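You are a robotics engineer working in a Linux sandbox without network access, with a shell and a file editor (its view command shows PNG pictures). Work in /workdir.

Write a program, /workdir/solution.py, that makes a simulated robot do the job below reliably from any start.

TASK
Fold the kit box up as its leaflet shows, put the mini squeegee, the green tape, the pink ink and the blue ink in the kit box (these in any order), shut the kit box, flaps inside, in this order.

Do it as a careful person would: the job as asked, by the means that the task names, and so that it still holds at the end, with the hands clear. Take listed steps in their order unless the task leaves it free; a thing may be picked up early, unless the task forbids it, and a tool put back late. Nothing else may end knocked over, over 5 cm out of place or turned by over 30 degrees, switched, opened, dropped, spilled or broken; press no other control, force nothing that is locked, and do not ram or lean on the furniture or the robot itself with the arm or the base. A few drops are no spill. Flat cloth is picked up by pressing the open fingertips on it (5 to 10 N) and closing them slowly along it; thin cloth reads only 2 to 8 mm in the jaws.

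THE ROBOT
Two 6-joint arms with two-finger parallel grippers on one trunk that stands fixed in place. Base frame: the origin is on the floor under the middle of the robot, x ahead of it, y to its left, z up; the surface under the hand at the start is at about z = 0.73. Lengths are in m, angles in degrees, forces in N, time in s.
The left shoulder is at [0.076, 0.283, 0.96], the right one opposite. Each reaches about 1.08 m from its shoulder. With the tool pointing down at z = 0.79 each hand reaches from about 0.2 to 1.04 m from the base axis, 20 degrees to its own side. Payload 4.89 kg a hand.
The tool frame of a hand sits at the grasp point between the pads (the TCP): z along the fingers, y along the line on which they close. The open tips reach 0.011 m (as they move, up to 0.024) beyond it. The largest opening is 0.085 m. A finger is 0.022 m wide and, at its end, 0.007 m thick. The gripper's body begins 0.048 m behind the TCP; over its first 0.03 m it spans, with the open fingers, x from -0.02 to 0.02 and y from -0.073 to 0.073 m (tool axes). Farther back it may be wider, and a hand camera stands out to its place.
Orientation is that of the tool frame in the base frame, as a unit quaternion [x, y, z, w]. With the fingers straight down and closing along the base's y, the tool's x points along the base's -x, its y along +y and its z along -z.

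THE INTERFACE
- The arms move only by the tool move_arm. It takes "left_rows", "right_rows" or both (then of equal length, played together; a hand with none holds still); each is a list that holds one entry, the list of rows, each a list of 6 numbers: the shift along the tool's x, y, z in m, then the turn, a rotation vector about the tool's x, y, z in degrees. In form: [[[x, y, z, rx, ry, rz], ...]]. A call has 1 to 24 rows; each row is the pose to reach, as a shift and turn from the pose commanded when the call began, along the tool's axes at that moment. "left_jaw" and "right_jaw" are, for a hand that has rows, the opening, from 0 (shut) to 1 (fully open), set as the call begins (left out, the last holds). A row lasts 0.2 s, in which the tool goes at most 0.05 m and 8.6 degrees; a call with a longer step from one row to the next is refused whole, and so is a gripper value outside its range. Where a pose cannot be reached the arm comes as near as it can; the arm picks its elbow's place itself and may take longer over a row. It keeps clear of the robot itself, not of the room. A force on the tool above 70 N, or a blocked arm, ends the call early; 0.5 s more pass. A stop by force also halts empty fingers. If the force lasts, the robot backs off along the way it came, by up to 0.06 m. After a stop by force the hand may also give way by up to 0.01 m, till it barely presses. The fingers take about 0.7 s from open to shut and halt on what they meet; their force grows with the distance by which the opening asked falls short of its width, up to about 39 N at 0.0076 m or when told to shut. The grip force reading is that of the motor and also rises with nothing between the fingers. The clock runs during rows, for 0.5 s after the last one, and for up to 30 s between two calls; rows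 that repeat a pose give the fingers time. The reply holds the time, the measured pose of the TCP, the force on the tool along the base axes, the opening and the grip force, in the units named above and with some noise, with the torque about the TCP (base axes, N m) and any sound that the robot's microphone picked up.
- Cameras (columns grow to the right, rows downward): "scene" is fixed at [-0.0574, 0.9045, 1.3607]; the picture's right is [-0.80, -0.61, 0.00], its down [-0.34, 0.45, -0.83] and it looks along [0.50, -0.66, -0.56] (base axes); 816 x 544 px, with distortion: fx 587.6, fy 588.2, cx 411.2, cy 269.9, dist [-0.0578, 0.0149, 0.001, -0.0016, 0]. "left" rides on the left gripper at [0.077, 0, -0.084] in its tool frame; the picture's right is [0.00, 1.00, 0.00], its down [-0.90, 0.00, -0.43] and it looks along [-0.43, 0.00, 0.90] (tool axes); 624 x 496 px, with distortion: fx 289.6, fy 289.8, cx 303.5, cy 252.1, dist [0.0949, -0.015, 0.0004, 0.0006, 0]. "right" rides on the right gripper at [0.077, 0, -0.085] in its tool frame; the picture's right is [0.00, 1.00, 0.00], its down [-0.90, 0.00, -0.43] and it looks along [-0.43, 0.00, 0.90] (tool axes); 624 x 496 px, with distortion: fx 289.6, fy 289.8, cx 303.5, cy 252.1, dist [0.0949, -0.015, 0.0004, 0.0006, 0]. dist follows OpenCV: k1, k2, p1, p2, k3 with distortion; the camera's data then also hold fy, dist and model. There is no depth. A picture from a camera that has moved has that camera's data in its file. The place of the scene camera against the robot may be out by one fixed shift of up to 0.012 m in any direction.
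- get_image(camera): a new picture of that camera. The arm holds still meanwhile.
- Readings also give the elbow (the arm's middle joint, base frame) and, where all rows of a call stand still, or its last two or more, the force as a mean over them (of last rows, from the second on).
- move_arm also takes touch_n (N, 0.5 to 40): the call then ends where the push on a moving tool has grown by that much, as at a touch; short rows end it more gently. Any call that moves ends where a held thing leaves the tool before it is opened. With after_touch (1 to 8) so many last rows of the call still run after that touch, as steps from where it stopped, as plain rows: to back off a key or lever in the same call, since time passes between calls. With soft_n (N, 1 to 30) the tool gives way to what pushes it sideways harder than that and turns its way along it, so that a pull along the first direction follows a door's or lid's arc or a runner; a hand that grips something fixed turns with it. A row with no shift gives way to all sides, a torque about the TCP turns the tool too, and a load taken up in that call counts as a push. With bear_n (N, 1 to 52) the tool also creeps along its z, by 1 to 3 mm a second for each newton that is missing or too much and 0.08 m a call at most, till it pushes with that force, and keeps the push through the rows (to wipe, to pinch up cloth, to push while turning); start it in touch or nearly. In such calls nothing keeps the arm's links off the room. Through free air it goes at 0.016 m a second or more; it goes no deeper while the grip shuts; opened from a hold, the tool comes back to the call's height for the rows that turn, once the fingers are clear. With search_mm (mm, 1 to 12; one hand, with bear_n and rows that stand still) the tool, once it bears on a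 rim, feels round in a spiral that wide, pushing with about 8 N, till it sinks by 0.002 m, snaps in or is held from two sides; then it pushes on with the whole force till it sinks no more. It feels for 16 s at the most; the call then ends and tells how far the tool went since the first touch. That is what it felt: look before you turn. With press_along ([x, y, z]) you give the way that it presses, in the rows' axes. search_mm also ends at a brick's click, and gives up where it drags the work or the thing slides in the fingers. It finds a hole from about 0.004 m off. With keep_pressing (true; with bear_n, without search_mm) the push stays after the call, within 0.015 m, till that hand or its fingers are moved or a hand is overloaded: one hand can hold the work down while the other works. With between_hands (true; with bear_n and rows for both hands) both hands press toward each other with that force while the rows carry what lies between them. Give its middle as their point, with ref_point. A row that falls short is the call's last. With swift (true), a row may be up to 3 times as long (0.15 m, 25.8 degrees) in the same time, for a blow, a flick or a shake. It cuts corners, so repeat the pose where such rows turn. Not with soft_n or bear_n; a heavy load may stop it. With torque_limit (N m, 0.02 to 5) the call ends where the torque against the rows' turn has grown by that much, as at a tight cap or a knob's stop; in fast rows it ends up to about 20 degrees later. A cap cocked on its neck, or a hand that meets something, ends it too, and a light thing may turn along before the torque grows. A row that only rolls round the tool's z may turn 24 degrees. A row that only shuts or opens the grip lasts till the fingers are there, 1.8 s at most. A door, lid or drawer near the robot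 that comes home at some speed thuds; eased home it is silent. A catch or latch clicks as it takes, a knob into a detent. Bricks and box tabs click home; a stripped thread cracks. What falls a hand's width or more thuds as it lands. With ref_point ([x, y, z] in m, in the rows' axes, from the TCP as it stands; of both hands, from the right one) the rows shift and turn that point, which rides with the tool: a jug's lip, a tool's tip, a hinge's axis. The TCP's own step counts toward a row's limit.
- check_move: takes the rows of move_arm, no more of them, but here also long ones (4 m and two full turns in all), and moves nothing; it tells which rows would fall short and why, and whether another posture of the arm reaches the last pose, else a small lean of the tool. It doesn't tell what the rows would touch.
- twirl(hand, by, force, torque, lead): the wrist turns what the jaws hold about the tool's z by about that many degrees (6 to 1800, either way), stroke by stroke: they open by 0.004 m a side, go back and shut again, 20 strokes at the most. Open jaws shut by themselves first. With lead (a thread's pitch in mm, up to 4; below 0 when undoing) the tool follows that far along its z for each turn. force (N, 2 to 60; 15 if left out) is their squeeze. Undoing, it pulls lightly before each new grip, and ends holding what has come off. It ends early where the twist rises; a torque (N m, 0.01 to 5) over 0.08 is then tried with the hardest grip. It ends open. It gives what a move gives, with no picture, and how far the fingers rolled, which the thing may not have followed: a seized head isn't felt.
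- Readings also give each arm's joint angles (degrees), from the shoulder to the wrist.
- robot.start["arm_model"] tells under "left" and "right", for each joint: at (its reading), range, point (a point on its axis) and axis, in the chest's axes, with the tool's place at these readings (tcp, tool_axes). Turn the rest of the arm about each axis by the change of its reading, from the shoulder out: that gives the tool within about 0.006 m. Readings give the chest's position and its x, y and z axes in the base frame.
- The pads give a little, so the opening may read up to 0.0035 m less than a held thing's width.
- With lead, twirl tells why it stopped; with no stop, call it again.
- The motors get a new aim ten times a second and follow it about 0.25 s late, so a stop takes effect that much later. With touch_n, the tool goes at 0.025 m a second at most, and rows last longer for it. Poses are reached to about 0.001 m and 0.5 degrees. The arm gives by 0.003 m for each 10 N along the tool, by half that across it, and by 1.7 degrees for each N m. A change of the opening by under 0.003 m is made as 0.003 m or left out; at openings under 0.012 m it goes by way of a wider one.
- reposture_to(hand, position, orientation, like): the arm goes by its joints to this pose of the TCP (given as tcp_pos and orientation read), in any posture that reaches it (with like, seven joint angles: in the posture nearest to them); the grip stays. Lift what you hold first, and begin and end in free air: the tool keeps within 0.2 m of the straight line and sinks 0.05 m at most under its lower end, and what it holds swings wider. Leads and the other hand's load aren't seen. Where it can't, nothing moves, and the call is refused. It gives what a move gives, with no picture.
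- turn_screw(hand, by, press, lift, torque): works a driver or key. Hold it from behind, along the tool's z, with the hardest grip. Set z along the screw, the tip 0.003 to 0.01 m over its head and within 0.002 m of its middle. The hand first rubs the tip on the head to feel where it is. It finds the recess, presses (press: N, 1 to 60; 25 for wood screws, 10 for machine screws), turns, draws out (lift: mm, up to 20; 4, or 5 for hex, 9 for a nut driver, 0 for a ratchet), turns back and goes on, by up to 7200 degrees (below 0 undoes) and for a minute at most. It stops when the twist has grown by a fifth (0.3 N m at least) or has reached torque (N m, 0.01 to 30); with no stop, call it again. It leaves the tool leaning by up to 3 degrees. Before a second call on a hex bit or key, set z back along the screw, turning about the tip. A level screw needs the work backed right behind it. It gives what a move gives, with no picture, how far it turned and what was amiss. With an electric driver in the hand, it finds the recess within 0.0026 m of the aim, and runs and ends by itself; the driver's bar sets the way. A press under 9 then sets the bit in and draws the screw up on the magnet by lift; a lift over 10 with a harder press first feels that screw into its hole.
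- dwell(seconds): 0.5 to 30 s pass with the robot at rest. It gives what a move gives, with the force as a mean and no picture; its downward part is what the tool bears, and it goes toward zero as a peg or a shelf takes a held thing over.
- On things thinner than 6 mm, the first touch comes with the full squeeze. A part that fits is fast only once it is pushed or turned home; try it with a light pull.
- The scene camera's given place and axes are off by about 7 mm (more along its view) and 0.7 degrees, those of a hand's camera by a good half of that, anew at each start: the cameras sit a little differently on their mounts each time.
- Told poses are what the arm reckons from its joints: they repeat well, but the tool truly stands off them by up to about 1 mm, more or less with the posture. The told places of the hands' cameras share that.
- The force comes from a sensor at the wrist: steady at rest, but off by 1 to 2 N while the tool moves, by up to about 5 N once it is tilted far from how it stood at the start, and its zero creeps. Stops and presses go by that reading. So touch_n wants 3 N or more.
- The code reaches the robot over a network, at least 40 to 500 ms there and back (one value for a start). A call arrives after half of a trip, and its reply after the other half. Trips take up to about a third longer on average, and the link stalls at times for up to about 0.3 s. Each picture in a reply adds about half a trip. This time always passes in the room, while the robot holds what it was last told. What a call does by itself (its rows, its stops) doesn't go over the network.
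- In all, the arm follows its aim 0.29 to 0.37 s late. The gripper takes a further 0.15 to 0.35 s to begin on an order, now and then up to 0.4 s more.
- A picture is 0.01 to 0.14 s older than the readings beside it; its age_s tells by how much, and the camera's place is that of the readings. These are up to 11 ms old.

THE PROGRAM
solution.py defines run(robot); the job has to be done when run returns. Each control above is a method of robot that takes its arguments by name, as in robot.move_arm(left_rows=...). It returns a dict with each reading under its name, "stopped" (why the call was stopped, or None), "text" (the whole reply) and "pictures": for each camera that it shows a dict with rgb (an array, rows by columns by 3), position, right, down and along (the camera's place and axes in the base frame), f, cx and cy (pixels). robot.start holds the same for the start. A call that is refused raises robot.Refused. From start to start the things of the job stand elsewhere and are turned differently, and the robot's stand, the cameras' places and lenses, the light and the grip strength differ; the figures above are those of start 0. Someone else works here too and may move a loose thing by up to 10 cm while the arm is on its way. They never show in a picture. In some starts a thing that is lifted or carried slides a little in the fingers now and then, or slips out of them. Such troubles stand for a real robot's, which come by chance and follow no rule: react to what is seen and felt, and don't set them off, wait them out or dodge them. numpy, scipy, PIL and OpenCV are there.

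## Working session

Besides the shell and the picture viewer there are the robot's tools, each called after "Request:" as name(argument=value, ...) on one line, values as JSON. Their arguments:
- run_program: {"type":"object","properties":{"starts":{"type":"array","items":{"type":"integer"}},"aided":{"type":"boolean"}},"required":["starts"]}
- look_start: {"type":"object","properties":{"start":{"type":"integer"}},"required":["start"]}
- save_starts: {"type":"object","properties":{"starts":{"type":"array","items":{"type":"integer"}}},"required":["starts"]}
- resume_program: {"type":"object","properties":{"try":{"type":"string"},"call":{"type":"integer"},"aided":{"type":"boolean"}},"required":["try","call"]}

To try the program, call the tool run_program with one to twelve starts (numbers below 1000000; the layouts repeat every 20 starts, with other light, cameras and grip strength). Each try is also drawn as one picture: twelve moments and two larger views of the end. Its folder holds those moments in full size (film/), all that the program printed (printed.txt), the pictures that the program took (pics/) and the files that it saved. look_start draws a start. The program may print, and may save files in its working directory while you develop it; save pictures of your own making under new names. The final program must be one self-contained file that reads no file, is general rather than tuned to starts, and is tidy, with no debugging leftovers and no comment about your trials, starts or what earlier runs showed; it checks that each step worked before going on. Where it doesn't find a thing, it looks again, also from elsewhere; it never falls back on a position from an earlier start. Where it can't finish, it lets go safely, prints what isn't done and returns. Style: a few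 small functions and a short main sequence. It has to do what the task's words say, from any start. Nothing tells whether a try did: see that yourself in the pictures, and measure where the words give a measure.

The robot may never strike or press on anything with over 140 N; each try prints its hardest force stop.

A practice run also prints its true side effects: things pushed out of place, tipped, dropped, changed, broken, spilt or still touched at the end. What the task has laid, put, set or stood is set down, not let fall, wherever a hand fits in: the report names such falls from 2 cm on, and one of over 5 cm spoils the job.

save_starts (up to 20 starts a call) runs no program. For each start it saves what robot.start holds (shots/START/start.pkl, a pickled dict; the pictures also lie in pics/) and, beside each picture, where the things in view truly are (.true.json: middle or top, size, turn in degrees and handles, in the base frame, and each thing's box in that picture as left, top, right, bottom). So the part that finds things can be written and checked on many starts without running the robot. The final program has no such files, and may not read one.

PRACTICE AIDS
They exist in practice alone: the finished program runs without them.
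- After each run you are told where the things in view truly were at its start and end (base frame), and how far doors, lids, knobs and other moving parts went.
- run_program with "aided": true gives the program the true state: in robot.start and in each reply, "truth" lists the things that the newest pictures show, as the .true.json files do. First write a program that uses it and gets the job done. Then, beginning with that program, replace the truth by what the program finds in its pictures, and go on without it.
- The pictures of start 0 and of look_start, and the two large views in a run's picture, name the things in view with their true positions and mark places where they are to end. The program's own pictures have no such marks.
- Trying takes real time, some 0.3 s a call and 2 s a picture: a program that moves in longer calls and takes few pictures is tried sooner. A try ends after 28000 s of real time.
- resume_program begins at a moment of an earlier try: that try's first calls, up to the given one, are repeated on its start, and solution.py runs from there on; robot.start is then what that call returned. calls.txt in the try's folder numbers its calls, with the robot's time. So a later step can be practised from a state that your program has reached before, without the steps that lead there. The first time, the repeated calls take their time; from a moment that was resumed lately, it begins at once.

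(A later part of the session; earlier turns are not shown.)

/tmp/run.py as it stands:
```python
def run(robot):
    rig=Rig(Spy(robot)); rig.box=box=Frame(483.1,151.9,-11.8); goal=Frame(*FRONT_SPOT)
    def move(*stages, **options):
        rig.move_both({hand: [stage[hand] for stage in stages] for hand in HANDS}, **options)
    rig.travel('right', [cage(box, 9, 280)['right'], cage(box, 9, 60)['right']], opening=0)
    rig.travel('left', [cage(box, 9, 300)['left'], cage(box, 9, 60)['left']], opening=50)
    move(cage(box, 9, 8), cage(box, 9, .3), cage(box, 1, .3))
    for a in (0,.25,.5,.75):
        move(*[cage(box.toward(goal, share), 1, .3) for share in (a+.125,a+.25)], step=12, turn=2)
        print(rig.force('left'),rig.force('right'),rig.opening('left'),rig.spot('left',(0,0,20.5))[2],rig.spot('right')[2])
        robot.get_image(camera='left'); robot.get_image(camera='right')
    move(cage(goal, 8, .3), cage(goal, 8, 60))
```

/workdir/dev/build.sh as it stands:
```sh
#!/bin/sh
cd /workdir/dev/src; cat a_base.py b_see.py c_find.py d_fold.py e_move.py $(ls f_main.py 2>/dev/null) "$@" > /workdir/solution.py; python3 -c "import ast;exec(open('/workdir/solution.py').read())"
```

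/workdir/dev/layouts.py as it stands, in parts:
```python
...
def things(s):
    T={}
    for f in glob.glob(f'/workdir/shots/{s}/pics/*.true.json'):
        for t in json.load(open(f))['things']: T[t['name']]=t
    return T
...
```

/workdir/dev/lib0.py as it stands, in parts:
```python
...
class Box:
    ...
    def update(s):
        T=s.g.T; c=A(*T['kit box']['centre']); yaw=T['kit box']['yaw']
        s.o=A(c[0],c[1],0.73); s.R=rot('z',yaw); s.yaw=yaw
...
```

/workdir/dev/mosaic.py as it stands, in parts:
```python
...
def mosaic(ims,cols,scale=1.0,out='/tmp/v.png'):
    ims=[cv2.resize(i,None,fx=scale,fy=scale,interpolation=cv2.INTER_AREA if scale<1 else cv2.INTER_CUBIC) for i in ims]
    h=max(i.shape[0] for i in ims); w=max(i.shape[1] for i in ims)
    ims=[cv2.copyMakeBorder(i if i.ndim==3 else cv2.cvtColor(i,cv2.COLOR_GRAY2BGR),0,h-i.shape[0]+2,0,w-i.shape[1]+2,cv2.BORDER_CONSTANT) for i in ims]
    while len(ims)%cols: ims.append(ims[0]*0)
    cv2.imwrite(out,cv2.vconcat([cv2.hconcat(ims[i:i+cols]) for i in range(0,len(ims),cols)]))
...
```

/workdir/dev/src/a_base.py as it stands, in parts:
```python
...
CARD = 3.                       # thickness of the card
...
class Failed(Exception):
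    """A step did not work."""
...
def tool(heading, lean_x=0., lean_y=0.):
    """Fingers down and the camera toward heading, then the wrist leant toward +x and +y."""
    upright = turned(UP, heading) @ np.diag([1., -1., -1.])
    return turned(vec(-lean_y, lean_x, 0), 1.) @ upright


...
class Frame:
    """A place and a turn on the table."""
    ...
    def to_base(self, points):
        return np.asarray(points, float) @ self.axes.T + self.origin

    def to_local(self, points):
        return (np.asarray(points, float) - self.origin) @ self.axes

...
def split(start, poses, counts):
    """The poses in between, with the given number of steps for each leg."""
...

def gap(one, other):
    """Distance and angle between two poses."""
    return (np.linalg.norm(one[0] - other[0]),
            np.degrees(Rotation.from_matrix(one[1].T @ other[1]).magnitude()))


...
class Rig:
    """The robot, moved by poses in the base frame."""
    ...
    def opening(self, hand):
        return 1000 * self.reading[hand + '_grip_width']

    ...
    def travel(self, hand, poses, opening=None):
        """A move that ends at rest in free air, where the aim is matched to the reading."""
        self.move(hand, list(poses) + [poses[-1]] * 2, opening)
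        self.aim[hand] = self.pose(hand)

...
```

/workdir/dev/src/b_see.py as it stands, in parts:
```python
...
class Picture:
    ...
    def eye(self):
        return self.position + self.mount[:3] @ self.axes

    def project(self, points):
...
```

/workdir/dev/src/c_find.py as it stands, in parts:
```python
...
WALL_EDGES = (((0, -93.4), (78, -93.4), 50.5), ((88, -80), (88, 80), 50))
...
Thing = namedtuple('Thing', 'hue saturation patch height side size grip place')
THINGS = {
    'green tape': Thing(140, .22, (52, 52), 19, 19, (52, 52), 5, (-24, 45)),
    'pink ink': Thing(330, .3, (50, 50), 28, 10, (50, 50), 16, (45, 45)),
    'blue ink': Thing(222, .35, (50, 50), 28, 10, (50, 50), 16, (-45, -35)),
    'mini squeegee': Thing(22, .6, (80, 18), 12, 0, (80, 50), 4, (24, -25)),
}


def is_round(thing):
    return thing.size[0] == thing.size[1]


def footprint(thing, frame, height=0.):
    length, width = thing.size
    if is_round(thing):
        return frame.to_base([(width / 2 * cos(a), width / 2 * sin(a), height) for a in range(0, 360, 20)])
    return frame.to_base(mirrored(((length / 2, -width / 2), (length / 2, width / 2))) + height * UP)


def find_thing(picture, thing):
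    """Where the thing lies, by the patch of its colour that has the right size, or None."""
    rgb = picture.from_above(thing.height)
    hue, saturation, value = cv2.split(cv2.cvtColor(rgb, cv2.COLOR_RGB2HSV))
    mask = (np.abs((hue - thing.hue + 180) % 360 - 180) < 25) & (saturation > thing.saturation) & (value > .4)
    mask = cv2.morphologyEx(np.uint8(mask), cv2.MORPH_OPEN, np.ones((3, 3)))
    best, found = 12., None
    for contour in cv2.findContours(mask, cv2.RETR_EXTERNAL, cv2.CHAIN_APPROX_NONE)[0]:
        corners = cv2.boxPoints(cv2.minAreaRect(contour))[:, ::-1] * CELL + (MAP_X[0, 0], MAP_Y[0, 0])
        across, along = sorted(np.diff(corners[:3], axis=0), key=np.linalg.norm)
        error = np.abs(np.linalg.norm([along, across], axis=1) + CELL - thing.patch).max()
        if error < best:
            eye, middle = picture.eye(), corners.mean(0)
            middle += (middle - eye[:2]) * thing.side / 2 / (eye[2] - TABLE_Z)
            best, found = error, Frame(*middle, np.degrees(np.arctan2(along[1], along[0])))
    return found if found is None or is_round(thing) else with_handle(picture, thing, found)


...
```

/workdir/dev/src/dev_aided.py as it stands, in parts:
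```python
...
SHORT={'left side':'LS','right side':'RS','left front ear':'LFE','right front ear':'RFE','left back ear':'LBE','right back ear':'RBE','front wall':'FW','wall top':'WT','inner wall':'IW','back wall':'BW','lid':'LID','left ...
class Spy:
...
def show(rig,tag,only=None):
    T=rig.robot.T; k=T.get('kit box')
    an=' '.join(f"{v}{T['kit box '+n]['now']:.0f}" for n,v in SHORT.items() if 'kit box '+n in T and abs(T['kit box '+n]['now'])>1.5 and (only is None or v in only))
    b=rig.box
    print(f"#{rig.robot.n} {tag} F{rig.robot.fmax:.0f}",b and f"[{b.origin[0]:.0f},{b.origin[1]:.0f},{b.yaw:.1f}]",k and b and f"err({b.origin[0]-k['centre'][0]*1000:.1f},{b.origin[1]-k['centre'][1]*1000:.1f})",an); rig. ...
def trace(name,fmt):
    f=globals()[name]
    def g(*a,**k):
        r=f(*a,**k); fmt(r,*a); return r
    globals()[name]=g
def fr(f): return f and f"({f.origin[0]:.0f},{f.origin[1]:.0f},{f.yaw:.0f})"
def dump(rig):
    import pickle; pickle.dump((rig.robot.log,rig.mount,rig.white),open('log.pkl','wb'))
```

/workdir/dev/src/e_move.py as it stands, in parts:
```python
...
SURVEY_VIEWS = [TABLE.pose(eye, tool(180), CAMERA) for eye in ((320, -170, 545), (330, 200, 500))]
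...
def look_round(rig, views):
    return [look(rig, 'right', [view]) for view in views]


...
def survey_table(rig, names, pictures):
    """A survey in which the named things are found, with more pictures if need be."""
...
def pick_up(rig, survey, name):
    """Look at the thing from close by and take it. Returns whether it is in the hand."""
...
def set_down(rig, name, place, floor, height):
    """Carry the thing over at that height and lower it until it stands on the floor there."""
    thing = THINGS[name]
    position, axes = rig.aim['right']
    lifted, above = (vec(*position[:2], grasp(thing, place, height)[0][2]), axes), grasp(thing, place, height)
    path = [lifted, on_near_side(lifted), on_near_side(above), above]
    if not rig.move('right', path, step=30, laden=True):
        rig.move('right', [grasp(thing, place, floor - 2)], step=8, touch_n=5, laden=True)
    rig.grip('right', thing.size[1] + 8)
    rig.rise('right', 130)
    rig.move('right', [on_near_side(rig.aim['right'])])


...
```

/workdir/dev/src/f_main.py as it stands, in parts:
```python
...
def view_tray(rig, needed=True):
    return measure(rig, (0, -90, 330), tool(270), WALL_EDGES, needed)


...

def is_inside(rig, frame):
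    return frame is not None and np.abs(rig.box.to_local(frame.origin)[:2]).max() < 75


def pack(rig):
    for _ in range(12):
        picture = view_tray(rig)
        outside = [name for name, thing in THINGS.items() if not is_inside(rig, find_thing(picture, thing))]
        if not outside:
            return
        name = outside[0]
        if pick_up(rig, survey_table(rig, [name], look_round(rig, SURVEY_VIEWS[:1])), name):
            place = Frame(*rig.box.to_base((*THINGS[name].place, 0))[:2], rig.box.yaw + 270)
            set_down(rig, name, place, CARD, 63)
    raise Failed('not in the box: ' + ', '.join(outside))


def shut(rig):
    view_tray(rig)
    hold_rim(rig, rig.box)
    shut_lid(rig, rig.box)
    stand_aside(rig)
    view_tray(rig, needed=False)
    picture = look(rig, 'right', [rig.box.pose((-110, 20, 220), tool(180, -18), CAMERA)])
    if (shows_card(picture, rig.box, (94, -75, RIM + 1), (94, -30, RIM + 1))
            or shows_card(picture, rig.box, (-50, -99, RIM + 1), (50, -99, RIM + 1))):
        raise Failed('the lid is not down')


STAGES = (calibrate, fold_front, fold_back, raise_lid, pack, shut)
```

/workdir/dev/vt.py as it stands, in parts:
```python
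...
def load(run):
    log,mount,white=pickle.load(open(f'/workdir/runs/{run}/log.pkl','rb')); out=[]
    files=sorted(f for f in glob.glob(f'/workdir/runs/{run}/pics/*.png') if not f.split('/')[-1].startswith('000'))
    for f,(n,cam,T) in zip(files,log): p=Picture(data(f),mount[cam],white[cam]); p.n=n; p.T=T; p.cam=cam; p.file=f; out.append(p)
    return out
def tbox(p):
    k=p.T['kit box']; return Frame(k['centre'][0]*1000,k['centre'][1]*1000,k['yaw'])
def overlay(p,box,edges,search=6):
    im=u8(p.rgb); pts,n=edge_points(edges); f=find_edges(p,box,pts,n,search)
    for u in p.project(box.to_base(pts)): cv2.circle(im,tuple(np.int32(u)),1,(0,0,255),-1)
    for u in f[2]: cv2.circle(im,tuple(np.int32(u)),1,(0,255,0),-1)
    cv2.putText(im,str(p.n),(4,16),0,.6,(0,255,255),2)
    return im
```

Request:
resume_program(try="044_start26", call=52)

```text
start 26: the program ran to its end; ended at 106 s after 16 calls; force stops 0; side effects: none; picture: runs/045_start26/film.png
truly, at the start (base frame, m): kit box middle [0.483, 0.152, 0.731], turned -12.0 degrees; mini squeegee middle [0.351, -0.18, 0.739], turned 89.0 degrees; kit box inside top [0.483, 0.153, 0.733], turned -12.0 degrees; green tape middle [0.308, -0.063, 0.739], turned -10.0 degrees; pink ink middle [0.57, -0.193, 0.744], turned -43.0 degrees; blue ink middle [0.384, -0.081, 0.744], turned -11.0 degrees; kit box right back ear middle [0.615, 0.242, 0.731], turned to 0.0 degrees (shut 90.0, open 0.0); box leaflet middle [0.806, 0.105, 0.863], turned -93.0 degrees; kit box right side middle [0.591, 0.129, 0.731], turned to 0.0 degrees (shut 90.0, open 0.0); letter i block middle [0.555, -0.35, 0.742], turned -110.0 degrees; kit box back wall middle [0.507, 0.265, 0.731], turned to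 -0.0 degrees (shut 90.0, open 0.0); kit box right lid wing middle [0.628, 0.356, 0.731], turned to 0.0 degrees (shut 90.0, open 0.0); kit box lid middle [0.529, 0.373, 0.731], turned to 0.0 degrees (shut 90.0, open 0.0); kit box right front ear middle [0.567, 0.014, 0.731], turned to -0.0 degrees (shut 90.0, open 0.0); letter p block middle [0.445, -0.355, 0.742], turned -78.0 degrees; kit box front wall middle [0.459, 0.038, 0.731], turned to -0.0 degrees (shut 90.0, open 0.0)
truly, at the end (base frame, m): kit box middle [0.411, 0.163, 0.732], turned 1.0 degrees; mini squeegee middle [0.351, -0.18, 0.739], turned 89.0 degrees; green tape middle [0.432, -0.149, 0.739], turned -11.0 degrees; pink ink middle [0.57, -0.193, 0.744], turned -43.0 degrees; blue ink middle [0.426, -0.23, 0.744], turned -11.0 degrees; kit box lid flap middle [0.406, 0.495, 0.732], turned to 0.0 degrees (shut 90.0, open 0.0); kit box left front ear middle [0.302, 0.044, 0.732], turned to 0.1 degrees (shut 90.0, open 0.0); kit box inner wall middle [0.413, -0.007, 0.732], turned to -0.0 degrees (shut 90.0, open 0.0); kit box wall top middle [0.413, 0.02, 0.732], turned to -0.0 degrees (shut 90.0, open 0.0); kit box lid middle [0.408, 0.389, 0.731], turned to 0.0 degrees (shut 90.0, open 0.0); kit box right lid wing middle [0.508, 0.394, 0.732], turned to 0.1 degrees (shut 90.0, open 0.0); kit box front wall middle [0.412, 0.047, 0.732], turned to 0.0 degrees (shut 90.0, open 0.0); kit box left side middle [0.3, 0.162, 0.732], turned to 0.0 degrees (shut 90.0, open 0.0); kit box back wall middle [0.409, 0.279, 0.731], turned to -0.0 degrees (shut 90.0, open 0.0); kit box right front ear middle [0.523, 0.047, 0.732], turned to 0.0 degrees (shut 90.0, open 0.0); kit box right side middle [0.521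, 0.165, 0.732], turned to 0.0 degrees (shut 90.0, open 0.0)
truly, parts that move: kit box right back ear turns from 90 (shut) to 0 (open) degrees: 0 at the start, 0 to 0 on the way, 0 at the end; kit box right side turns from 90 (shut) to 0 (open) degrees: 0 at the start, 0 to 0 on the way, 0 at the end; kit box back wall turns from 90 (shut) to 0 (open) degrees: -0 at the start, -0 to -0 on the way, -0 at the end; kit box right lid wing turns from 90 (shut) to 0 (open) degrees: 0 at the start, 0 to 0.1 on the way, 0.1 at the end; kit box lid turns from 90 (shut) to 0 (open) degrees: 0 at the start, 0 to 0 on the way, 0 at the end; kit box right front ear turns from 90 (shut) to 0 (open) degrees: -0 at the start, -0 to -0 on the way, 0 at the end; kit box front wall turns from 90 (shut) to 0 (open) degrees: -0 at the start, -0 to -0 on the way, 0 at the end; kit box lid flap turns from 90 (shut) to 0 (open) degrees: 0 at the start, 0 to 0 on the way, 0 at the end
[1.5 1.4 0.3] [-1.3 -1.   0. ] 50.4 731.1003277663026 730.5002370267839
[ 2.8 -0.2  5.3] [-0.7 -0.8  0.2] 50.8 732.5005325196672 730.2001896732138
[ 2.8 -0.1  5.2] [-1.2  0.3 -0.5] 50.8 733.0010653203257 730.6002368993178
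[2.  0.6 5.1] [-1.3 -1.8  0.3] 50.8 733.0007386884577 730.4001893884531
```

```bash
cd /workdir/dev; sed -i 's/, 9, \.3)/, 9, -.7)/; s/, 1, \.3)/, 1.5, -.7)/g; s/, 8, \.3)/, 8, -.7)/' /tmp/run.py src/e_move.py; sed -i '/get_image/d' /tmp/run.py; grep -n "cage(" src/e_move.py; ./build.sh dev_aided.py /tmp/run.py
```

```text
146:def cage(box, slack, height):
160:    rig.travel('right', [cage(box, 9, 280)['right'], cage(box, 9, 60)['right']], opening=0)
161:    rig.travel('left', [cage(box, 9, 300)['left'], cage(box, 9, 60)['left']], opening=50)
162:    move(cage(box, 9, 8), cage(box, 9, -.7), cage(box, 1.5, -.7))
163:    move(*[cage(box.toward(goal, share), 1.5, -.7) for share in np.linspace(.1, 1, 10)], step=12, turn=2)
164:    move(cage(goal, 8, -.7), cage(goal, 8, 60))
```

Request:
resume_program(try="044_start26", call=52)

```text
start 26: the program ran to its end; ended at 105 s after 8 calls; force stops 0; side effects: none; picture: runs/046_start26/film.png
truly, at the start (base frame, m): kit box middle [0.483, 0.152, 0.731], turned -12.0 degrees; mini squeegee middle [0.351, -0.18, 0.739], turned 89.0 degrees; kit box inside top [0.483, 0.153, 0.733], turned -12.0 degrees; green tape middle [0.308, -0.063, 0.739], turned -10.0 degrees; pink ink middle [0.57, -0.193, 0.744], turned -43.0 degrees; blue ink middle [0.384, -0.081, 0.744], turned -11.0 degrees; kit box right back ear middle [0.615, 0.242, 0.731], turned to 0.0 degrees (shut 90.0, open 0.0); box leaflet middle [0.806, 0.105, 0.863], turned -93.0 degrees; kit box right side middle [0.591, 0.129, 0.731], turned to 0.0 degrees (shut 90.0, open 0.0); letter i block middle [0.555, -0.35, 0.742], turned -110.0 degrees; kit box back wall middle [0.507, 0.265, 0.731], turned to -0.0 degrees (shut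 90.0, open 0.0); kit box right lid wing middle [0.628, 0.356, 0.731], turned to 0.0 degrees (shut 90.0, open 0.0); kit box lid middle [0.529, 0.373, 0.731], turned to 0.0 degrees (shut 90.0, open 0.0); kit box right front ear middle [0.567, 0.014, 0.731], turned to -0.0 degrees (shut 90.0, open 0.0); letter p block middle [0.445, -0.355, 0.742], turned -78.0 degrees; kit box front wall middle [0.459, 0.038, 0.731], turned to -0.0 degrees (shut 90.0, open 0.0)
truly, at the end (base frame, m): kit box middle [0.394, 0.161, 0.732], turned 2.0 degrees; mini squeegee middle [0.351, -0.18, 0.739], turned 89.0 degrees; kit box inside top [0.394, 0.163, 0.733], turned 2.0 degrees; green tape middle [0.432, -0.149, 0.739], turned -11.0 degrees; pink ink middle [0.57, -0.193, 0.744], turned -43.0 degrees; blue ink middle [0.426, -0.23, 0.744], turned -11.0 degrees; kit box left front ear middle [0.287, 0.041, 0.732], turned to 0.1 degrees (shut 90.0, open 0.0); kit box lid flap middle [0.385, 0.493, 0.732], turned to 0.0 degrees (shut 90.0, open 0.0); kit box inner wall middle [0.399, -0.009, 0.732], turned to -0.0 degrees (shut 90.0, open 0.0); kit box wall top middle [0.398, 0.018, 0.732], turned to -0.0 degrees (shut 90.0, open 0.0); kit box front wall middle [0.397, 0.045, 0.732], turned to 0.0 degrees (shut 90.0, open 0.0); kit box right lid wing middle [0.489, 0.393, 0.732], turned to 0.1 degrees (shut 90.0, open 0.0); kit box lid middle [0.388, 0.387, 0.731], turned to 0.0 degrees (shut 90.0, open 0.0); kit box left side middle [0.283, 0.158, 0.732], turned to -0.0 degrees (shut 90.0, open 0.0); kit box left lid wing middle [0.287, 0.388, 0.731], turned to 0.0 degrees (shut 90.0, open 0.0); kit box right front ear middle [0.508, 0.047, 0.732], turned to 0.0 degrees (shut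 90.0, open 0.0)
truly, parts that move: kit box right back ear turns from 90 (shut) to 0 (open) degrees: 0 at the start, 0 to 0 on the way, 0 at the end; kit box right side turns from 90 (shut) to 0 (open) degrees: 0 at the start, 0 to 0 on the way, 0 at the end; kit box back wall turns from 90 (shut) to 0 (open) degrees: -0 at the start, -0 to -0 on the way, -0 at the end; kit box right lid wing turns from 90 (shut) to 0 (open) degrees: 0 at the start, 0 to 0.1 on the way, 0.1 at the end; kit box lid turns from 90 (shut) to 0 (open) degrees: 0 at the start, 0 to 0 on the way, 0 at the end; kit box right front ear turns from 90 (shut) to 0 (open) degrees: -0 at the start, -0 to -0 on the way, 0 at the end; kit box front wall turns from 90 (shut) to 0 (open) degrees: -0 at the start, -0 to -0 on the way, 0 at the end; kit box lid flap turns from 90 (shut) to 0 (open) degrees: 0 at the start, 0 to 0.1 on the way, 0 at the end
[2.  0.7 2.9] [ 0.4 -0.4  2.8] 50.4 730.3000409710745 730.2000474055465
[2.  0.4 2.6] [ 1.7 -1.4  3.6] 50.4 730.3000410289666 730.0000946959292
[2.9 0.9 3.1] [ 0.7 -2.1  2.9] 50.4 730.3005331183523 730.000236880849
[2.5 1.8 2.4] [ 1.  -1.6  3.2] 50.4 730.5003693494045 730.1000946944158
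```

```bash
cd /workdir/dev; sed -i 's/, 1\.5, -\.7)/, 1, -.7)/g' src/e_move.py; cat > run_dbg.py <<'EOF'
LAST={}
def ch(rig):
    T=rig.robot.T; now={v:round(T['kit box '+n]['now']) for n,v in SHORT.items() if 'kit box '+n in T}
    o=[v for v in now if abs(now[v]-LAST.get(v,0))>3]; LAST.update({v:now[v] for v in o}); return o
trace('find_box',lambda r,rig,*a:show(rig,'box',()))
trace('measure',lambda r,rig,*a:show(rig,'m',ch(rig)))
trace('pick_up',lambda r,rig,s,n:print(' pick',n,fr(s.things[n]),r,'w%.1f'%rig.opening('right')))
trace('set_down',lambda r,rig,n,p,*a:print(' set',fr(p)))
def run(robot):
    rig=Rig(Spy(robot))
    try:
        for st in STAGES: st(rig)
    except Failed as e: print('FAILED',e)
    show(rig,'end'); dump(rig)
EOF
cp run_dbg.py src/; ./build.sh dev_aided.py run_dbg.py
```

```text
(no output)
```

Request:
run_program(starts=[26], aided=true)

```text
start 26: the program ran to its end; ended at 511 s after 255 calls; force stops 0; side effects: none; picture: runs/047_start26/film.png
truly, at the start (base frame, m): kit box middle [0.483, 0.152, 0.731], turned -12.0 degrees; mini squeegee middle [0.351, -0.18, 0.739], turned 89.0 degrees; kit box inside top [0.483, 0.153, 0.733], turned -12.0 degrees; green tape middle [0.308, -0.063, 0.739], turned -10.0 degrees; pink ink middle [0.57, -0.193, 0.744], turned -43.0 degrees; blue ink middle [0.384, -0.081, 0.744], turned -11.0 degrees; kit box right back ear middle [0.615, 0.242, 0.731], turned to 0.0 degrees (shut 90.0, open 0.0); box leaflet middle [0.806, 0.105, 0.863], turned -93.0 degrees; kit box right side middle [0.591, 0.129, 0.731], turned to 0.0 degrees (shut 90.0, open 0.0); letter i block middle [0.555, -0.35, 0.742], turned -110.0 degrees; kit box back wall middle [0.507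, 0.265, 0.731], turned to -0.0 degrees (shut 90.0, open 0.0); kit box right lid wing middle [0.628, 0.356, 0.731], turned to 0.0 degrees (shut 90.0, open 0.0); kit box lid middle [0.529, 0.373, 0.731], turned to 0.0 degrees (shut 90.0, open 0.0); kit box right front ear middle [0.567, 0.014, 0.731], turned to -0.0 degrees (shut 90.0, open 0.0); letter p block middle [0.445, -0.355, 0.742], turned -78.0 degrees; kit box front wall middle [0.459, 0.038, 0.731], turned to -0.0 degrees (shut 90.0, open 0.0)
truly, at the end (base frame, m): kit box middle [0.396, 0.021, 0.732], turned 0.0 degrees; mini squeegee middle [0.351, -0.18, 0.739], turned 89.0 degrees; kit box inside top [0.396, 0.023, 0.733], turned 0.0 degrees; green tape middle [0.432, -0.148, 0.739], turned 5.0 degrees; pink ink middle [0.57, -0.193, 0.744], turned -43.0 degrees; blue ink middle [0.512, -0.14, 0.744], turned -11.0 degrees; kit box lid flap middle [0.397, 0.345, 0.748], turned to 55.3 degrees (shut 90.0, open 0.0); kit box right back ear middle [0.456, 0.107, 0.755], turned to 94.7 degrees (shut 90.0, open 0.0); kit box left back ear middle [0.337, 0.108, 0.755], turned to 94.0 degrees (shut 90.0, open 0.0); kit box back wall middle [0.397, 0.137, 0.732], turned to -0.2 degrees (shut 90.0, open 0.0); kit box lid middle [0.397, 0.248, 0.731], turned to 0.2 degrees (shut 90.0, open 0.0); kit box left lid wing middle [0.316, 0.251, 0.75], turned to 93.2 degrees (shut 90.0, open 0.0); kit box right lid wing middle [0.477, 0.251, 0.75], turned to 93.6 degrees (shut 90.0, open 0.0); kit box right side middle [0.483, 0.021, 0.756], turned to 90.6 degrees (shut 90.0, open 0.0); kit box left side middle [0.31, 0.021, 0.756], turned to 90.2 degrees (shut 90.0, open 0.0); kit box wall top middle [0.396, -0.067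, 0.78], turned to 85.8 degrees (shut 90.0, open 0.0)
truly, parts that move: kit box right back ear turns from 90 (shut) to 0 (open) degrees: 0 at the start, -13.8 to 163.4 on the way, 94.7 at the end; kit box right side turns from 90 (shut) to 0 (open) degrees: 0 at the start, 0 to 141.1 on the way, 90.6 at the end; kit box back wall turns from 90 (shut) to 0 (open) degrees: -0 at the start, -1.7 to 0.3 on the way, -0.2 at the end; kit box right lid wing turns from 90 (shut) to 0 (open) degrees: 0 at the start, 0 to 159.9 on the way, 93.6 at the end; kit box lid turns from 90 (shut) to 0 (open) degrees: 0 at the start, -0.1 to 0.3 on the way, 0.2 at the end; kit box right front ear turns from 90 (shut) to 0 (open) degrees: -0 at the start, -13.8 to 157.7 on the way, 89.6 at the end; kit box front wall turns from 90 (shut) to 0 (open) degrees: -0 at the start, -0.1 to 91.5 on the way, 89.4 at the end; kit box lid flap turns from 90 (shut) to 0 (open) degrees: 0 at the start, 0 to 97.3 on the way, 55.3 at the end
#13 box F1 [483,152,-11.8] err(0.1,-0.0) 
#20 box F1 [483,152,-11.8] err(0.2,0.1) 
 pick green tape (309,-62,90) True w51.5
 set (432,-148,240)
#36 box F2 [483,152,-11.8] err(0.1,0.2) 
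 pick blue ink (385,-81,0) True w49.9
 set (512,-140,240)
#52 box F2 [483,152,-11.8] err(0.2,0.2) 
#64 box F4 [394,162,1.3] err(0.8,0.9) 
#70 m F2 [393,162,1.3] err(0.2,0.6) 
#83 m F22 [393,162,1.3] err(0.2,-0.2) RS82
#96 m F22 [396,163,1.2] err(-0.1,0.5) LS82
#102 m F1 [396,162,1.2] err(0.0,0.3) LS77 LFE91
#108 m F2 [396,162,1.2] err(0.1,0.3) RS77 RFE91
#124 m F20 [396,162,1.2] err(0.1,-0.7) FW50 IW84
   ! 157 ['heard: click, click']
#167 m F55 [396,162,1.2] err(-2.9,1.3) LS89 RS89 FW89 WT89 IW91
#175 box F2 [399,160,0.9] err(0.3,-0.6) 
#187 box F2 [395,20,0.1] err(-0.5,-0.5) 
#193 m F1 [395,21,0.2] err(-0.4,-0.4) 
#199 m F1 [395,21,0.2] err(0.3,-0.3) LBE94
#205 m F1 [395,21,0.2] err(-0.3,-0.1) RBE95
#218 m F22 [394,21,0.1] err(0.4,-0.1) RW94
#231 m F20 [397,22,0.2] err(0.1,-0.4) LW93
#236 m F2 [396,22,0.3] err(-0.6,-0.3) 
   ! 255 ['right hand out of reach, approached as far as the arm can: row 6 (row 6: joint 6 at its end (1 is at the shoulder); short by 0.009']
FAILED a hand cannot reach its place
#255 end F27 [396,22,0.3] err(0.4,0.7) LS90 RS91 LFE90 RFE90 LBE94 RBE95 FW89 WT86 IW93 LW93 RW94 FL55
```

```bash
cd /workdir/dev; python3 - <<'EOF'
s=open('src/a_base.py').read()
s=s.replace('''def gap(one, other):''','''def the_safe_way_round(start, poses):
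    """The same path, with a pose added halfway where the wrist might turn toward its stop."""
    path = [start]
    for pose in poses:
        headings = [np.degrees(np.arctan2(axes[1, 0], axes[0, 0])) % 360 for _, axes in (path[-1], pose)]
        if np.ptp(headings) > 140:
            path.append(((path[-1][0] + pose[0]) / 2, tool(np.mean(headings))))
        path.append(pose)
    return path[1:]


def gap(one, other):''')
s=s.replace("self.move(hand, list(poses) + [poses[-1]] * 2, opening)","self.move(hand, the_safe_way_round(self.aim[hand], poses) + [poses[-1]] * 2, opening)")
open('src/a_base.py','w').write(s)
EOF
cat > res.py <<'EOF'
"""res.py RUN CALL 'code'  -> builds a solution that resumes with that run's calibration"""
import sys,pickle,subprocess,numpy as np
run,call,code=sys.argv[1],int(sys.argv[2]),sys.argv[3]
log,mount,white=pickle.load(open(f'/workdir/runs/{run}/log.pkl','rb'))
k=[T for n,c,T in log if n<=call and 'kit box' in T]
k=k[-1]['kit box'] if k else dict(centre=(.395,.02),yaw=0)
s=open('/workdir/dev/src/run_dbg.py').read()
s=s.replace("        for st in STAGES: st(rig)",f"        rig.mount={{h:np.array(v) for h,v in { {h:v.tolist() for h,v in mount.items()} }.items()}}; rig.white={ {h:v.tolist() for h,v in white.items()} }; rig.box=Frame({k['centre'][0]*1000},{k['centre'][1]*1000},{k['yaw']}); rig.robot.n={call}\n"+''.join('        '+l+'\n' for l in code.split('\n')))
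open('/tmp/run.py','w').write(s); subprocess.run(['/workdir/dev/build.sh','dev_aided.py','/tmp/run.py'])
EOF
sed -n 236,255p ../runs/047_start26/calls.txt | tr '\n' ';'; python3 res.py 047_start26 254 'for st in STAGES[3:]: st(rig)'
```

```text
236 470.6 s get_image;237 473.3 s move_arm;238 473.4 s get_image;239 475.3 s move_arm;240 480.8 s move_arm;241 481.7 s move_arm;242 483.0 s move_arm;243 484.3 s move_arm;244 487.3 s move_arm;245 488.6 s move_arm;246 490.7 s move_arm;247 493.0 s move_arm;248 494.1 s move_arm;249 497.0 s move_arm;250 498.5 s move_arm;251 504.2 s dwell;252 506.3 s move_arm;253 507.5 s move_arm;254 508.8 s move_arm;255 510.8 s move_arm;
```

Request:
resume_program(try="047_start26", call=254, aided=true)

```text
start 26: the program ran to its end; ended at 881 s after 221 calls; force stops 0; side effects: none; picture: runs/048_start26/film.png
truly, at the start (base frame, m): kit box middle [0.483, 0.152, 0.731], turned -12.0 degrees; mini squeegee middle [0.351, -0.18, 0.739], turned 89.0 degrees; kit box inside top [0.483, 0.153, 0.733], turned -12.0 degrees; green tape middle [0.308, -0.063, 0.739], turned -10.0 degrees; pink ink middle [0.57, -0.193, 0.744], turned -43.0 degrees; blue ink middle [0.384, -0.081, 0.744], turned -11.0 degrees; kit box right back ear middle [0.615, 0.242, 0.731], turned to 0.0 degrees (shut 90.0, open 0.0); box leaflet middle [0.806, 0.105, 0.863], turned -93.0 degrees; kit box right side middle [0.591, 0.129, 0.731], turned to 0.0 degrees (shut 90.0, open 0.0); letter i block middle [0.555, -0.35, 0.742], turned -110.0 degrees; kit box back wall middle [0.507, 0.265, 0.731], turned to -0.0 degrees (shut 90.0, open 0.0); kit box right lid wing middle [0.628, 0.356, 0.731], turned to 0.0 degrees (shut 90.0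, open 0.0); kit box lid middle [0.529, 0.373, 0.731], turned to 0.0 degrees (shut 90.0, open 0.0); kit box right front ear middle [0.567, 0.014, 0.731], turned to -0.0 degrees (shut 90.0, open 0.0); letter p block middle [0.445, -0.355, 0.742], turned -78.0 degrees; kit box front wall middle [0.459, 0.038, 0.731], turned to -0.0 degrees (shut 90.0, open 0.0)
truly, at the end (base frame, m): kit box middle [0.425, 0.024, 0.731], turned 1.0 degrees; mini squeegee middle [0.351, -0.18, 0.739], turned 89.0 degrees; kit box inside top [0.425, 0.025, 0.733], turned 1.0 degrees; green tape middle [0.397, 0.067, 0.742], turned 36.0 degrees; pink ink middle [0.469, 0.072, 0.747], turned -55.0 degrees; blue ink middle [0.512, -0.14, 0.744], turned -11.0 degrees; kit box lid flap middle [0.422, 0.299, 0.874], turned to 55.4 degrees (shut 90.0, open 0.0); kit box right back ear middle [0.484, 0.11, 0.756], turned to 94.6 degrees (shut 90.0, open 0.0); kit box right side middle [0.512, 0.025, 0.756], turned to 88.9 degrees (shut 90.0, open 0.0); kit box back wall middle [0.424, 0.135, 0.745], turned to 34.6 degrees (shut 90.0, open 0.0); kit box right lid wing middle [0.505, 0.22, 0.824], turned to 90.1 degrees (shut 90.0, open 0.0); kit box left back ear middle [0.365, 0.109, 0.755], turned to 93.9 degrees (shut 90.0, open 0.0); kit box wall top middle [0.426, -0.065, 0.78], turned to 85.2 degrees (shut 90.0, open 0.0); kit box lid middle [0.423, 0.227, 0.807], turned to -1.1 degrees (shut 90.0, open 0.0); kit box right front ear middle [0.484, -0.064, 0.756], turned to 89.6 degrees (shut 90.0, open 0.0); kit box inner wall middle [0.426, -0.061, 0.756], turned to 93.9 degrees (shut 90.0, open 0.0)
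truly, parts that move: kit box right back ear turns from 90 (shut) to 0 (open) degrees: 0 at the start, -13.8 to 163.4 on the way, 94.6 at the end; kit box right side turns from 90 (shut) to 0 (open) degrees: 0 at the start, 0 to 141.1 on the way, 88.9 at the end; kit box back wall turns from 90 (shut) to 0 (open) degrees: -0 at the start, -1.7 to 37 on the way, 34.6 at the end; kit box right lid wing turns from 90 (shut) to 0 (open) degrees: 0 at the start, 0 to 159.9 on the way, 90.1 at the end; kit box lid turns from 90 (shut) to 0 (open) degrees: 0 at the start, -1.2 to 10.4 on the way, -1.1 at the end; kit box right front ear turns from 90 (shut) to 0 (open) degrees: -0 at the start, -13.8 to 157.7 on the way, 89.6 at the end; kit box front wall turns from 90 (shut) to 0 (open) degrees: -0 at the start, -0.1 to 91.5 on the way, 89.4 at the end; kit box lid flap turns from 90 (shut) to 0 (open) degrees: 0 at the start, 0 to 97.3 on the way, 55.4 at the end
#258 m F1 [396,21,-0.0] err(-0.0,-0.3) LS90 RS91 RFE90 LBE94 RBE95 FW89 WT86 IW93 LW93 RW94 FL55
#278 m F7 [396,24,-0.2] err(-0.5,0.2) LFE90 RW90
#282 m F1 [396,24,-0.2] err(-0.8,0.2) 
 pick green tape (433,-149,0) True w51.5
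 set (372,69,270)
#297 m F2 [396,24,-0.2] err(-0.6,-0.8) BW37
 pick pink ink (571,-193,0) True w49.9
 set (442,69,270)
#312 m F2 [400,24,-0.3] err(-0.3,-0.8) 
 pick pink ink (445,72,90) True w49.2
 set (445,69,270)
#329 m F2 [403,24,-0.2] err(0.2,0.0) 
 pick pink ink (447,75,90) True w49.7
 set (448,69,270)
#346 m F2 [406,24,-0.2] err(-0.8,0.1) 
 pick pink ink (451,75,90) False w66.5
#358 m F10 [408,24,-0.1] err(0.5,0.1) 
 pick pink ink (451,75,90) True w49.7
 set (453,69,270)
#375 m F3 [410,24,-0.1] err(0.3,0.1) 
 pick pink ink (455,72,90) True w49.2
 set (455,69,270)
#392 m F2 [414,24,-0.0] err(0.6,-0.2) 
 pick pink ink (459,76,90) True w49.7
 set (459,69,270)
#409 m F2 [417,23,0.3] err(0.2,-0.7) 
 pick pink ink (461,75,90) True w49.7
 set (462,69,270)
#426 m F2 [419,23,0.5] err(0.4,-0.7) 
 pick pink ink (463,72,90) True w49.2
 set (464,69,270)
#443 m F3 [421,24,0.5] err(0.4,-0.5) 
 pick pink ink (465,74,90) True w49.7
 set (466,69,270)
#460 m F2 [424,23,0.6] err(0.6,-1.1) 
 pick pink ink (467,73,90) True w49.9
 set (468,68,271)
FAILED not in the box: pink ink, blue ink, mini squeegee
#475 end F2 [424,23,0.6] err(-1.4,-1.1) LS90 RS89 LFE90 RFE90 LBE94 RBE95 FW89 WT85 IW94 BW35 LW93 RW90 FL55
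```

```bash
cd /workdir/dev; python3 - <<'EOF'
from vt import *
P=load('048_start26'); print([(p.n,p.cam[0]) for p in P][:14])
mosaic([overlay(p,tbox(p),WALL_EDGES) for p in P if p.n in (260,278,280,301,312,318)],3,.85)
EOF
```

```text
[(258, 'r'), (260, 'l'), (278, 'r'), (280, 'l'), (282, 'r'), (284, 'r'), (287, 'r'), (297, 'r'), (299, 'r'), (302, 'r'), (312, 'r'), (314, 'r'), (316, 'r'), (319, 'r')]
```

View /tmp/v.png

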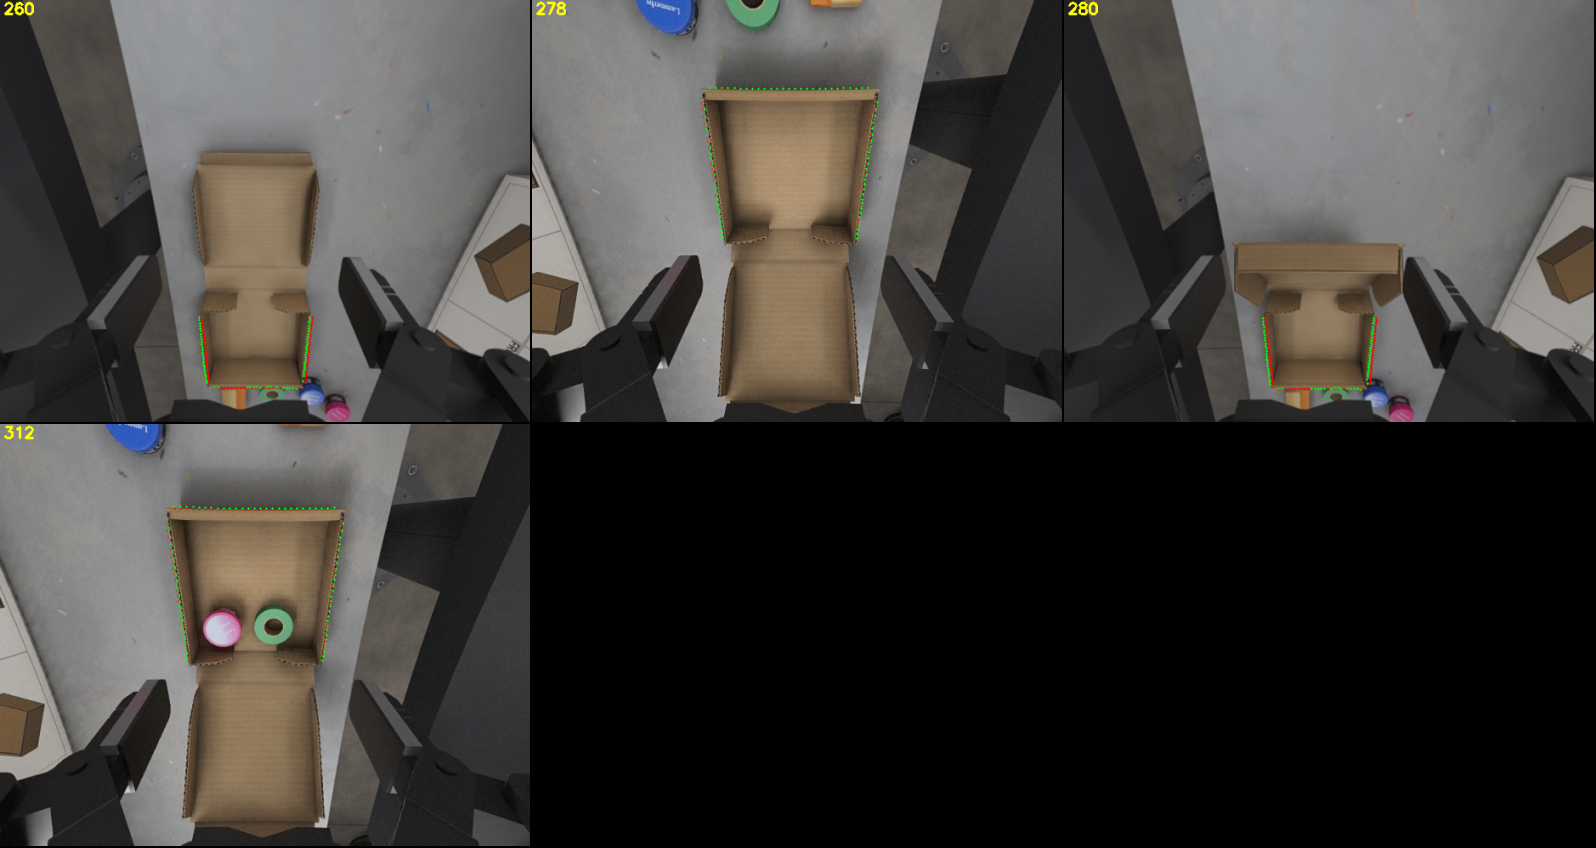

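```bash
cd /workdir/dev; python3 - <<'EOF'
s=open('src/c_find.py').read()
a=s.index("THINGS = {"); b=s.index("def is_round")
s=s[:a]+'''THINGS = {
    'green tape': Thing(140, .2, (52, 52), 19, 19, (52, 52), 5, (-24, 48)),
    'pink ink': Thing(330, .2, (50, 50), 28, 10, (50, 50), 16, (40, 48)),
    'mini squeegee': Thing(22, .62, (80, 18), 12, 0, (80, 50), 4, (24, -24)),
    'blue ink': Thing(222, .25, (50, 50), 28, 10, (50, 50), 16, (-40, -25)),
}


'''+s[b:]
s=s.replace("""    mask = (np.abs((hue - thing.hue + 180) % 360 - 180) < 25) & (saturation > thing.saturation) & (value > .4)
    mask = cv2.morphologyEx(np.uint8(mask), cv2.MORPH_OPEN, np.ones((3, 3)))
""","""    mask = ((np.abs((hue - thing.hue + 180) % 360 - 180) < 22) & (saturation > thing.saturation)
            & (saturation * value > .2))
    mask = cv2.morphologyEx(np.uint8(mask), cv2.MORPH_CLOSE if is_round(thing) else cv2.MORPH_OPEN, np.ones((3, 3)))
""")
open('src/c_find.py','w').write(s)
s=open('src/e_move.py').read()
s=s.replace("thing.size[1] + 8)","thing.size[1] + 7)")
open('src/e_move.py','w').write(s)
s=open('src/f_main.py').read()
a=s.index("def is_inside"); b=s.index("def shut(")
s=s[:a]+'''def is_inside(rig, frame):
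    return np.abs(rig.box.to_local(frame.origin)[:2]).max() < 75


def pack(rig):
    for _ in range(12):
        survey = survey_table(rig, THINGS, [view_tray(rig)] + look_round(rig, SURVEY_VIEWS[:1]))
        outside = [name for name, frame in survey.things.items() if not is_inside(rig, frame)]
        if not outside:
            return
        name = outside[0]
        if pick_up(rig, survey, name):
            place = Frame(*rig.box.to_base((*THINGS[name].place, 0))[:2], rig.box.yaw + 270)
            set_down(rig, name, place, CARD, 63)
    raise Failed('not in the box: ' + ', '.join(outside))


'''+s[b:]
open('src/f_main.py','w').write(s)
EOF
cat > t4.py <<'EOF'
from vt import *
import collections
st=collections.defaultdict(list); miss=[]
for run in sys.argv[1:]:
  for p in load(run):
    if p.cam!='right': continue
    true=json.load(open(p.file[:-4]+'.true.json'))['things'] if 0 else None
    for n,th in THINGS.items():
        f=find_thing(p,th); t=p.T.get(n)
        if not t: continue
        c=np.array(t['centre'])*1000; u=p.project(footprint(th,Frame(c[0],c[1],t['yaw']),th.height))
        vis=(u[:,0]>2).all() and (u[:,0]<621).all() and (u[:,1]>2).all() and (u[:,1]<295).all()
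        if f is not None:
            e=np.linalg.norm(f.origin[:2]-c[:2]); st[n,vis].append(e)
            if e>5: print(run,p.n,n,'err %.0f'%e,vis,f.origin[:2])
        elif vis: miss.append((run,p.n,n))
print('missed',miss)
for k in sorted(st): print(k,len(st[k]),'%.1f %.1f'%(np.median(st[k]),max(st[k])))
EOF
python3 t4.py 048_start26 047_start26 043_start32 | tail -30; python3 res.py 048_start26 $((280)) 'for st in STAGES[4:]: st(rig)'; head -30 ../runs/048_start26/calls.txt | tr '\n' ';'
```

```text
048_start26 358 green tape err 5 True [380.23  72.86]
048_start26 362 green tape err 7 True [378.87  74.67]
048_start26 379 green tape err 8 True [380.41  75.17]
048_start26 396 green tape err 7 True [382.96  73.65]
048_start26 413 green tape err 7 True [387.53  74.15]
048_start26 426 green tape err 5 True [390.23  71.83]
048_start26 430 green tape err 8 True [389.58  74.15]
048_start26 447 green tape err 6 True [391.12  72.62]
048_start26 462 green tape err 5 True [396.26  72.18]
048_start26 464 green tape err 7 True [392.15  73.66]
047_start26 70 pink ink err 6 False [ 571.84 -186.91]
047_start26 83 pink ink err 6 False [ 572.24 -187.46]
047_start26 96 pink ink err 5 False [ 571.99 -188.11]
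047_start26 102 pink ink err 6 False [ 572.08 -186.87]
047_start26 108 pink ink err 6 False [ 571.9  -187.42]
047_start26 124 pink ink err 6 False [ 572.02 -187.64]
047_start26 167 pink ink err 5 False [ 571.11 -187.96]
043_start32 17 pink ink err 9 False [650.73 -73.12]
043_start32 33 green tape err 5 True [604.03 -18.19]
043_start32 49 green tape err 5 True [604.03 -18.2 ]
043_start32 61 pink ink err 9 False [650.82 -73.14]
missed [('047_start26', 20, 'pink ink'), ('047_start26', 52, 'green tape'), ('047_start26', 64, 'green tape'), ('047_start26', 175, 'green tape'), ('047_start26', 175, 'pink ink'), ('047_start26', 187, 'green tape')]
('blue ink', np.False_) 14 0.8 3.7
('blue ink', np.True_) 54 0.8 1.7
('green tape', np.False_) 6 2.0 5.0
('green tape', np.True_) 75 3.3 8.0
('mini squeegee', np.False_) 19 1.0 3.2
('mini squeegee', np.True_) 31 2.0 2.2
('pink ink', np.False_) 14 5.5 8.8
('pink ink', np.True_) 58 2.2 4.1
1 1.5 s move_arm;2 3.1 s move_arm;3 5.8 s move_arm;4 8.7 s move_arm;5 8.9 s get_image;6 11.9 s move_arm;7 12.0 s get_image;8 14.4 s move_arm;9 14.6 s get_image;10 19.2 s move_arm;11 19.3 s get_image;12 22.1 s move_arm;13 22.2 s get_image;14 24.9 s move_arm;15 26.3 s move_arm;16 27.7 s move_arm;17 32.6 s move_arm;18 32.8 s get_image;19 35.7 s move_arm;20 35.9 s get_image;21 37.1 s check_move;22 37.3 s check_move;23 40.2 s move_arm;24 40.4 s get_image;25 42.2 s move_arm;26 44.1 s move_arm;27 46.2 s move_arm;28 49.0 s move_arm;29 51.5 s move_arm;30 53.5 s move_arm;Traceback (most recent call last):
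  File "/workdir/dev/res.py", line 8, in <module>
    s=s.replace("        for st in STAGES: st(rig)",f"        rig.mount={{h:np.array(v) for h,v in { {h:v.tolist() for h,v in mount.items()} }.items()}}; rig.white={ {h:v.tolist() for h,v in white.items()} }; rig.box=Frame({k['centre'][0]*1000},{k['centre'][1]*1000},{k['yaw']}); rig.robot.n={call}\n"+''.join('        '+l+'\n' for l in code.split('\n')))
                                                                                                                                                                         ^^^^^^^^
AttributeError: 'list' object has no attribute 'tolist'
```

```bash
cd /workdir/dev; sed -i 's/{h:v.tolist() for h,v in white.items()}/{h:np.array(v).tolist() for h,v in white.items()}/' res.py; python3 - <<'EOF'
from vt import *
for run in ('048_start26','047_start26','043_start32'):
  for p in load(run):
    if p.cam!='right' or p.eye()[2]>1030: continue
    o=[]
    for n,th in THINGS.items():
        f=find_thing(p,th); t=p.T.get(n)
        if f is None: continue
        c=np.array(t['centre'])*1000; d=c[:2]-p.eye()[:2]
        if np.linalg.norm(d)<110: u=d/np.linalg.norm(d); e=f.origin[:2]-c[:2]; o.append((n,round(e@u,1),round(e@[-u[1],u[0]],1)))
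    if o and p.n<370: print(run,p.n,[(a,float(b),float(c)) for a,b,c in o])
EOF
python3 res.py 048_start26 280 'for st in STAGES[4:]: st(rig)'
```

```text
048_start26 287 [('green tape', 1.2, 0.4), ('mini squeegee', 0.8, 0.6)]
048_start26 302 [('pink ink', 0.6, 1.3), ('blue ink', 1.1, 1.0)]
048_start26 319 [('green tape', 2.7, 0.9), ('pink ink', 2.1, 0.5)]
048_start26 336 [('green tape', 2.2, 2.3), ('pink ink', 2.2, 0.5)]
048_start26 353 [('green tape', 1.3, 0.5), ('pink ink', 2.1, 0.5)]
048_start26 365 [('green tape', 3.5, 0.4), ('pink ink', 2.1, 0.5)]
047_start26 24 [('green tape', 2.5, -0.0)]
047_start26 40 [('green tape', 2.1, -0.2), ('mini squeegee', -0.1, -1.0), ('blue ink', 0.8, 0.9)]
043_start32 21 [('green tape', 0.9, -1.1)]
043_start32 37 [('blue ink', -0.4, -1.1)]
```

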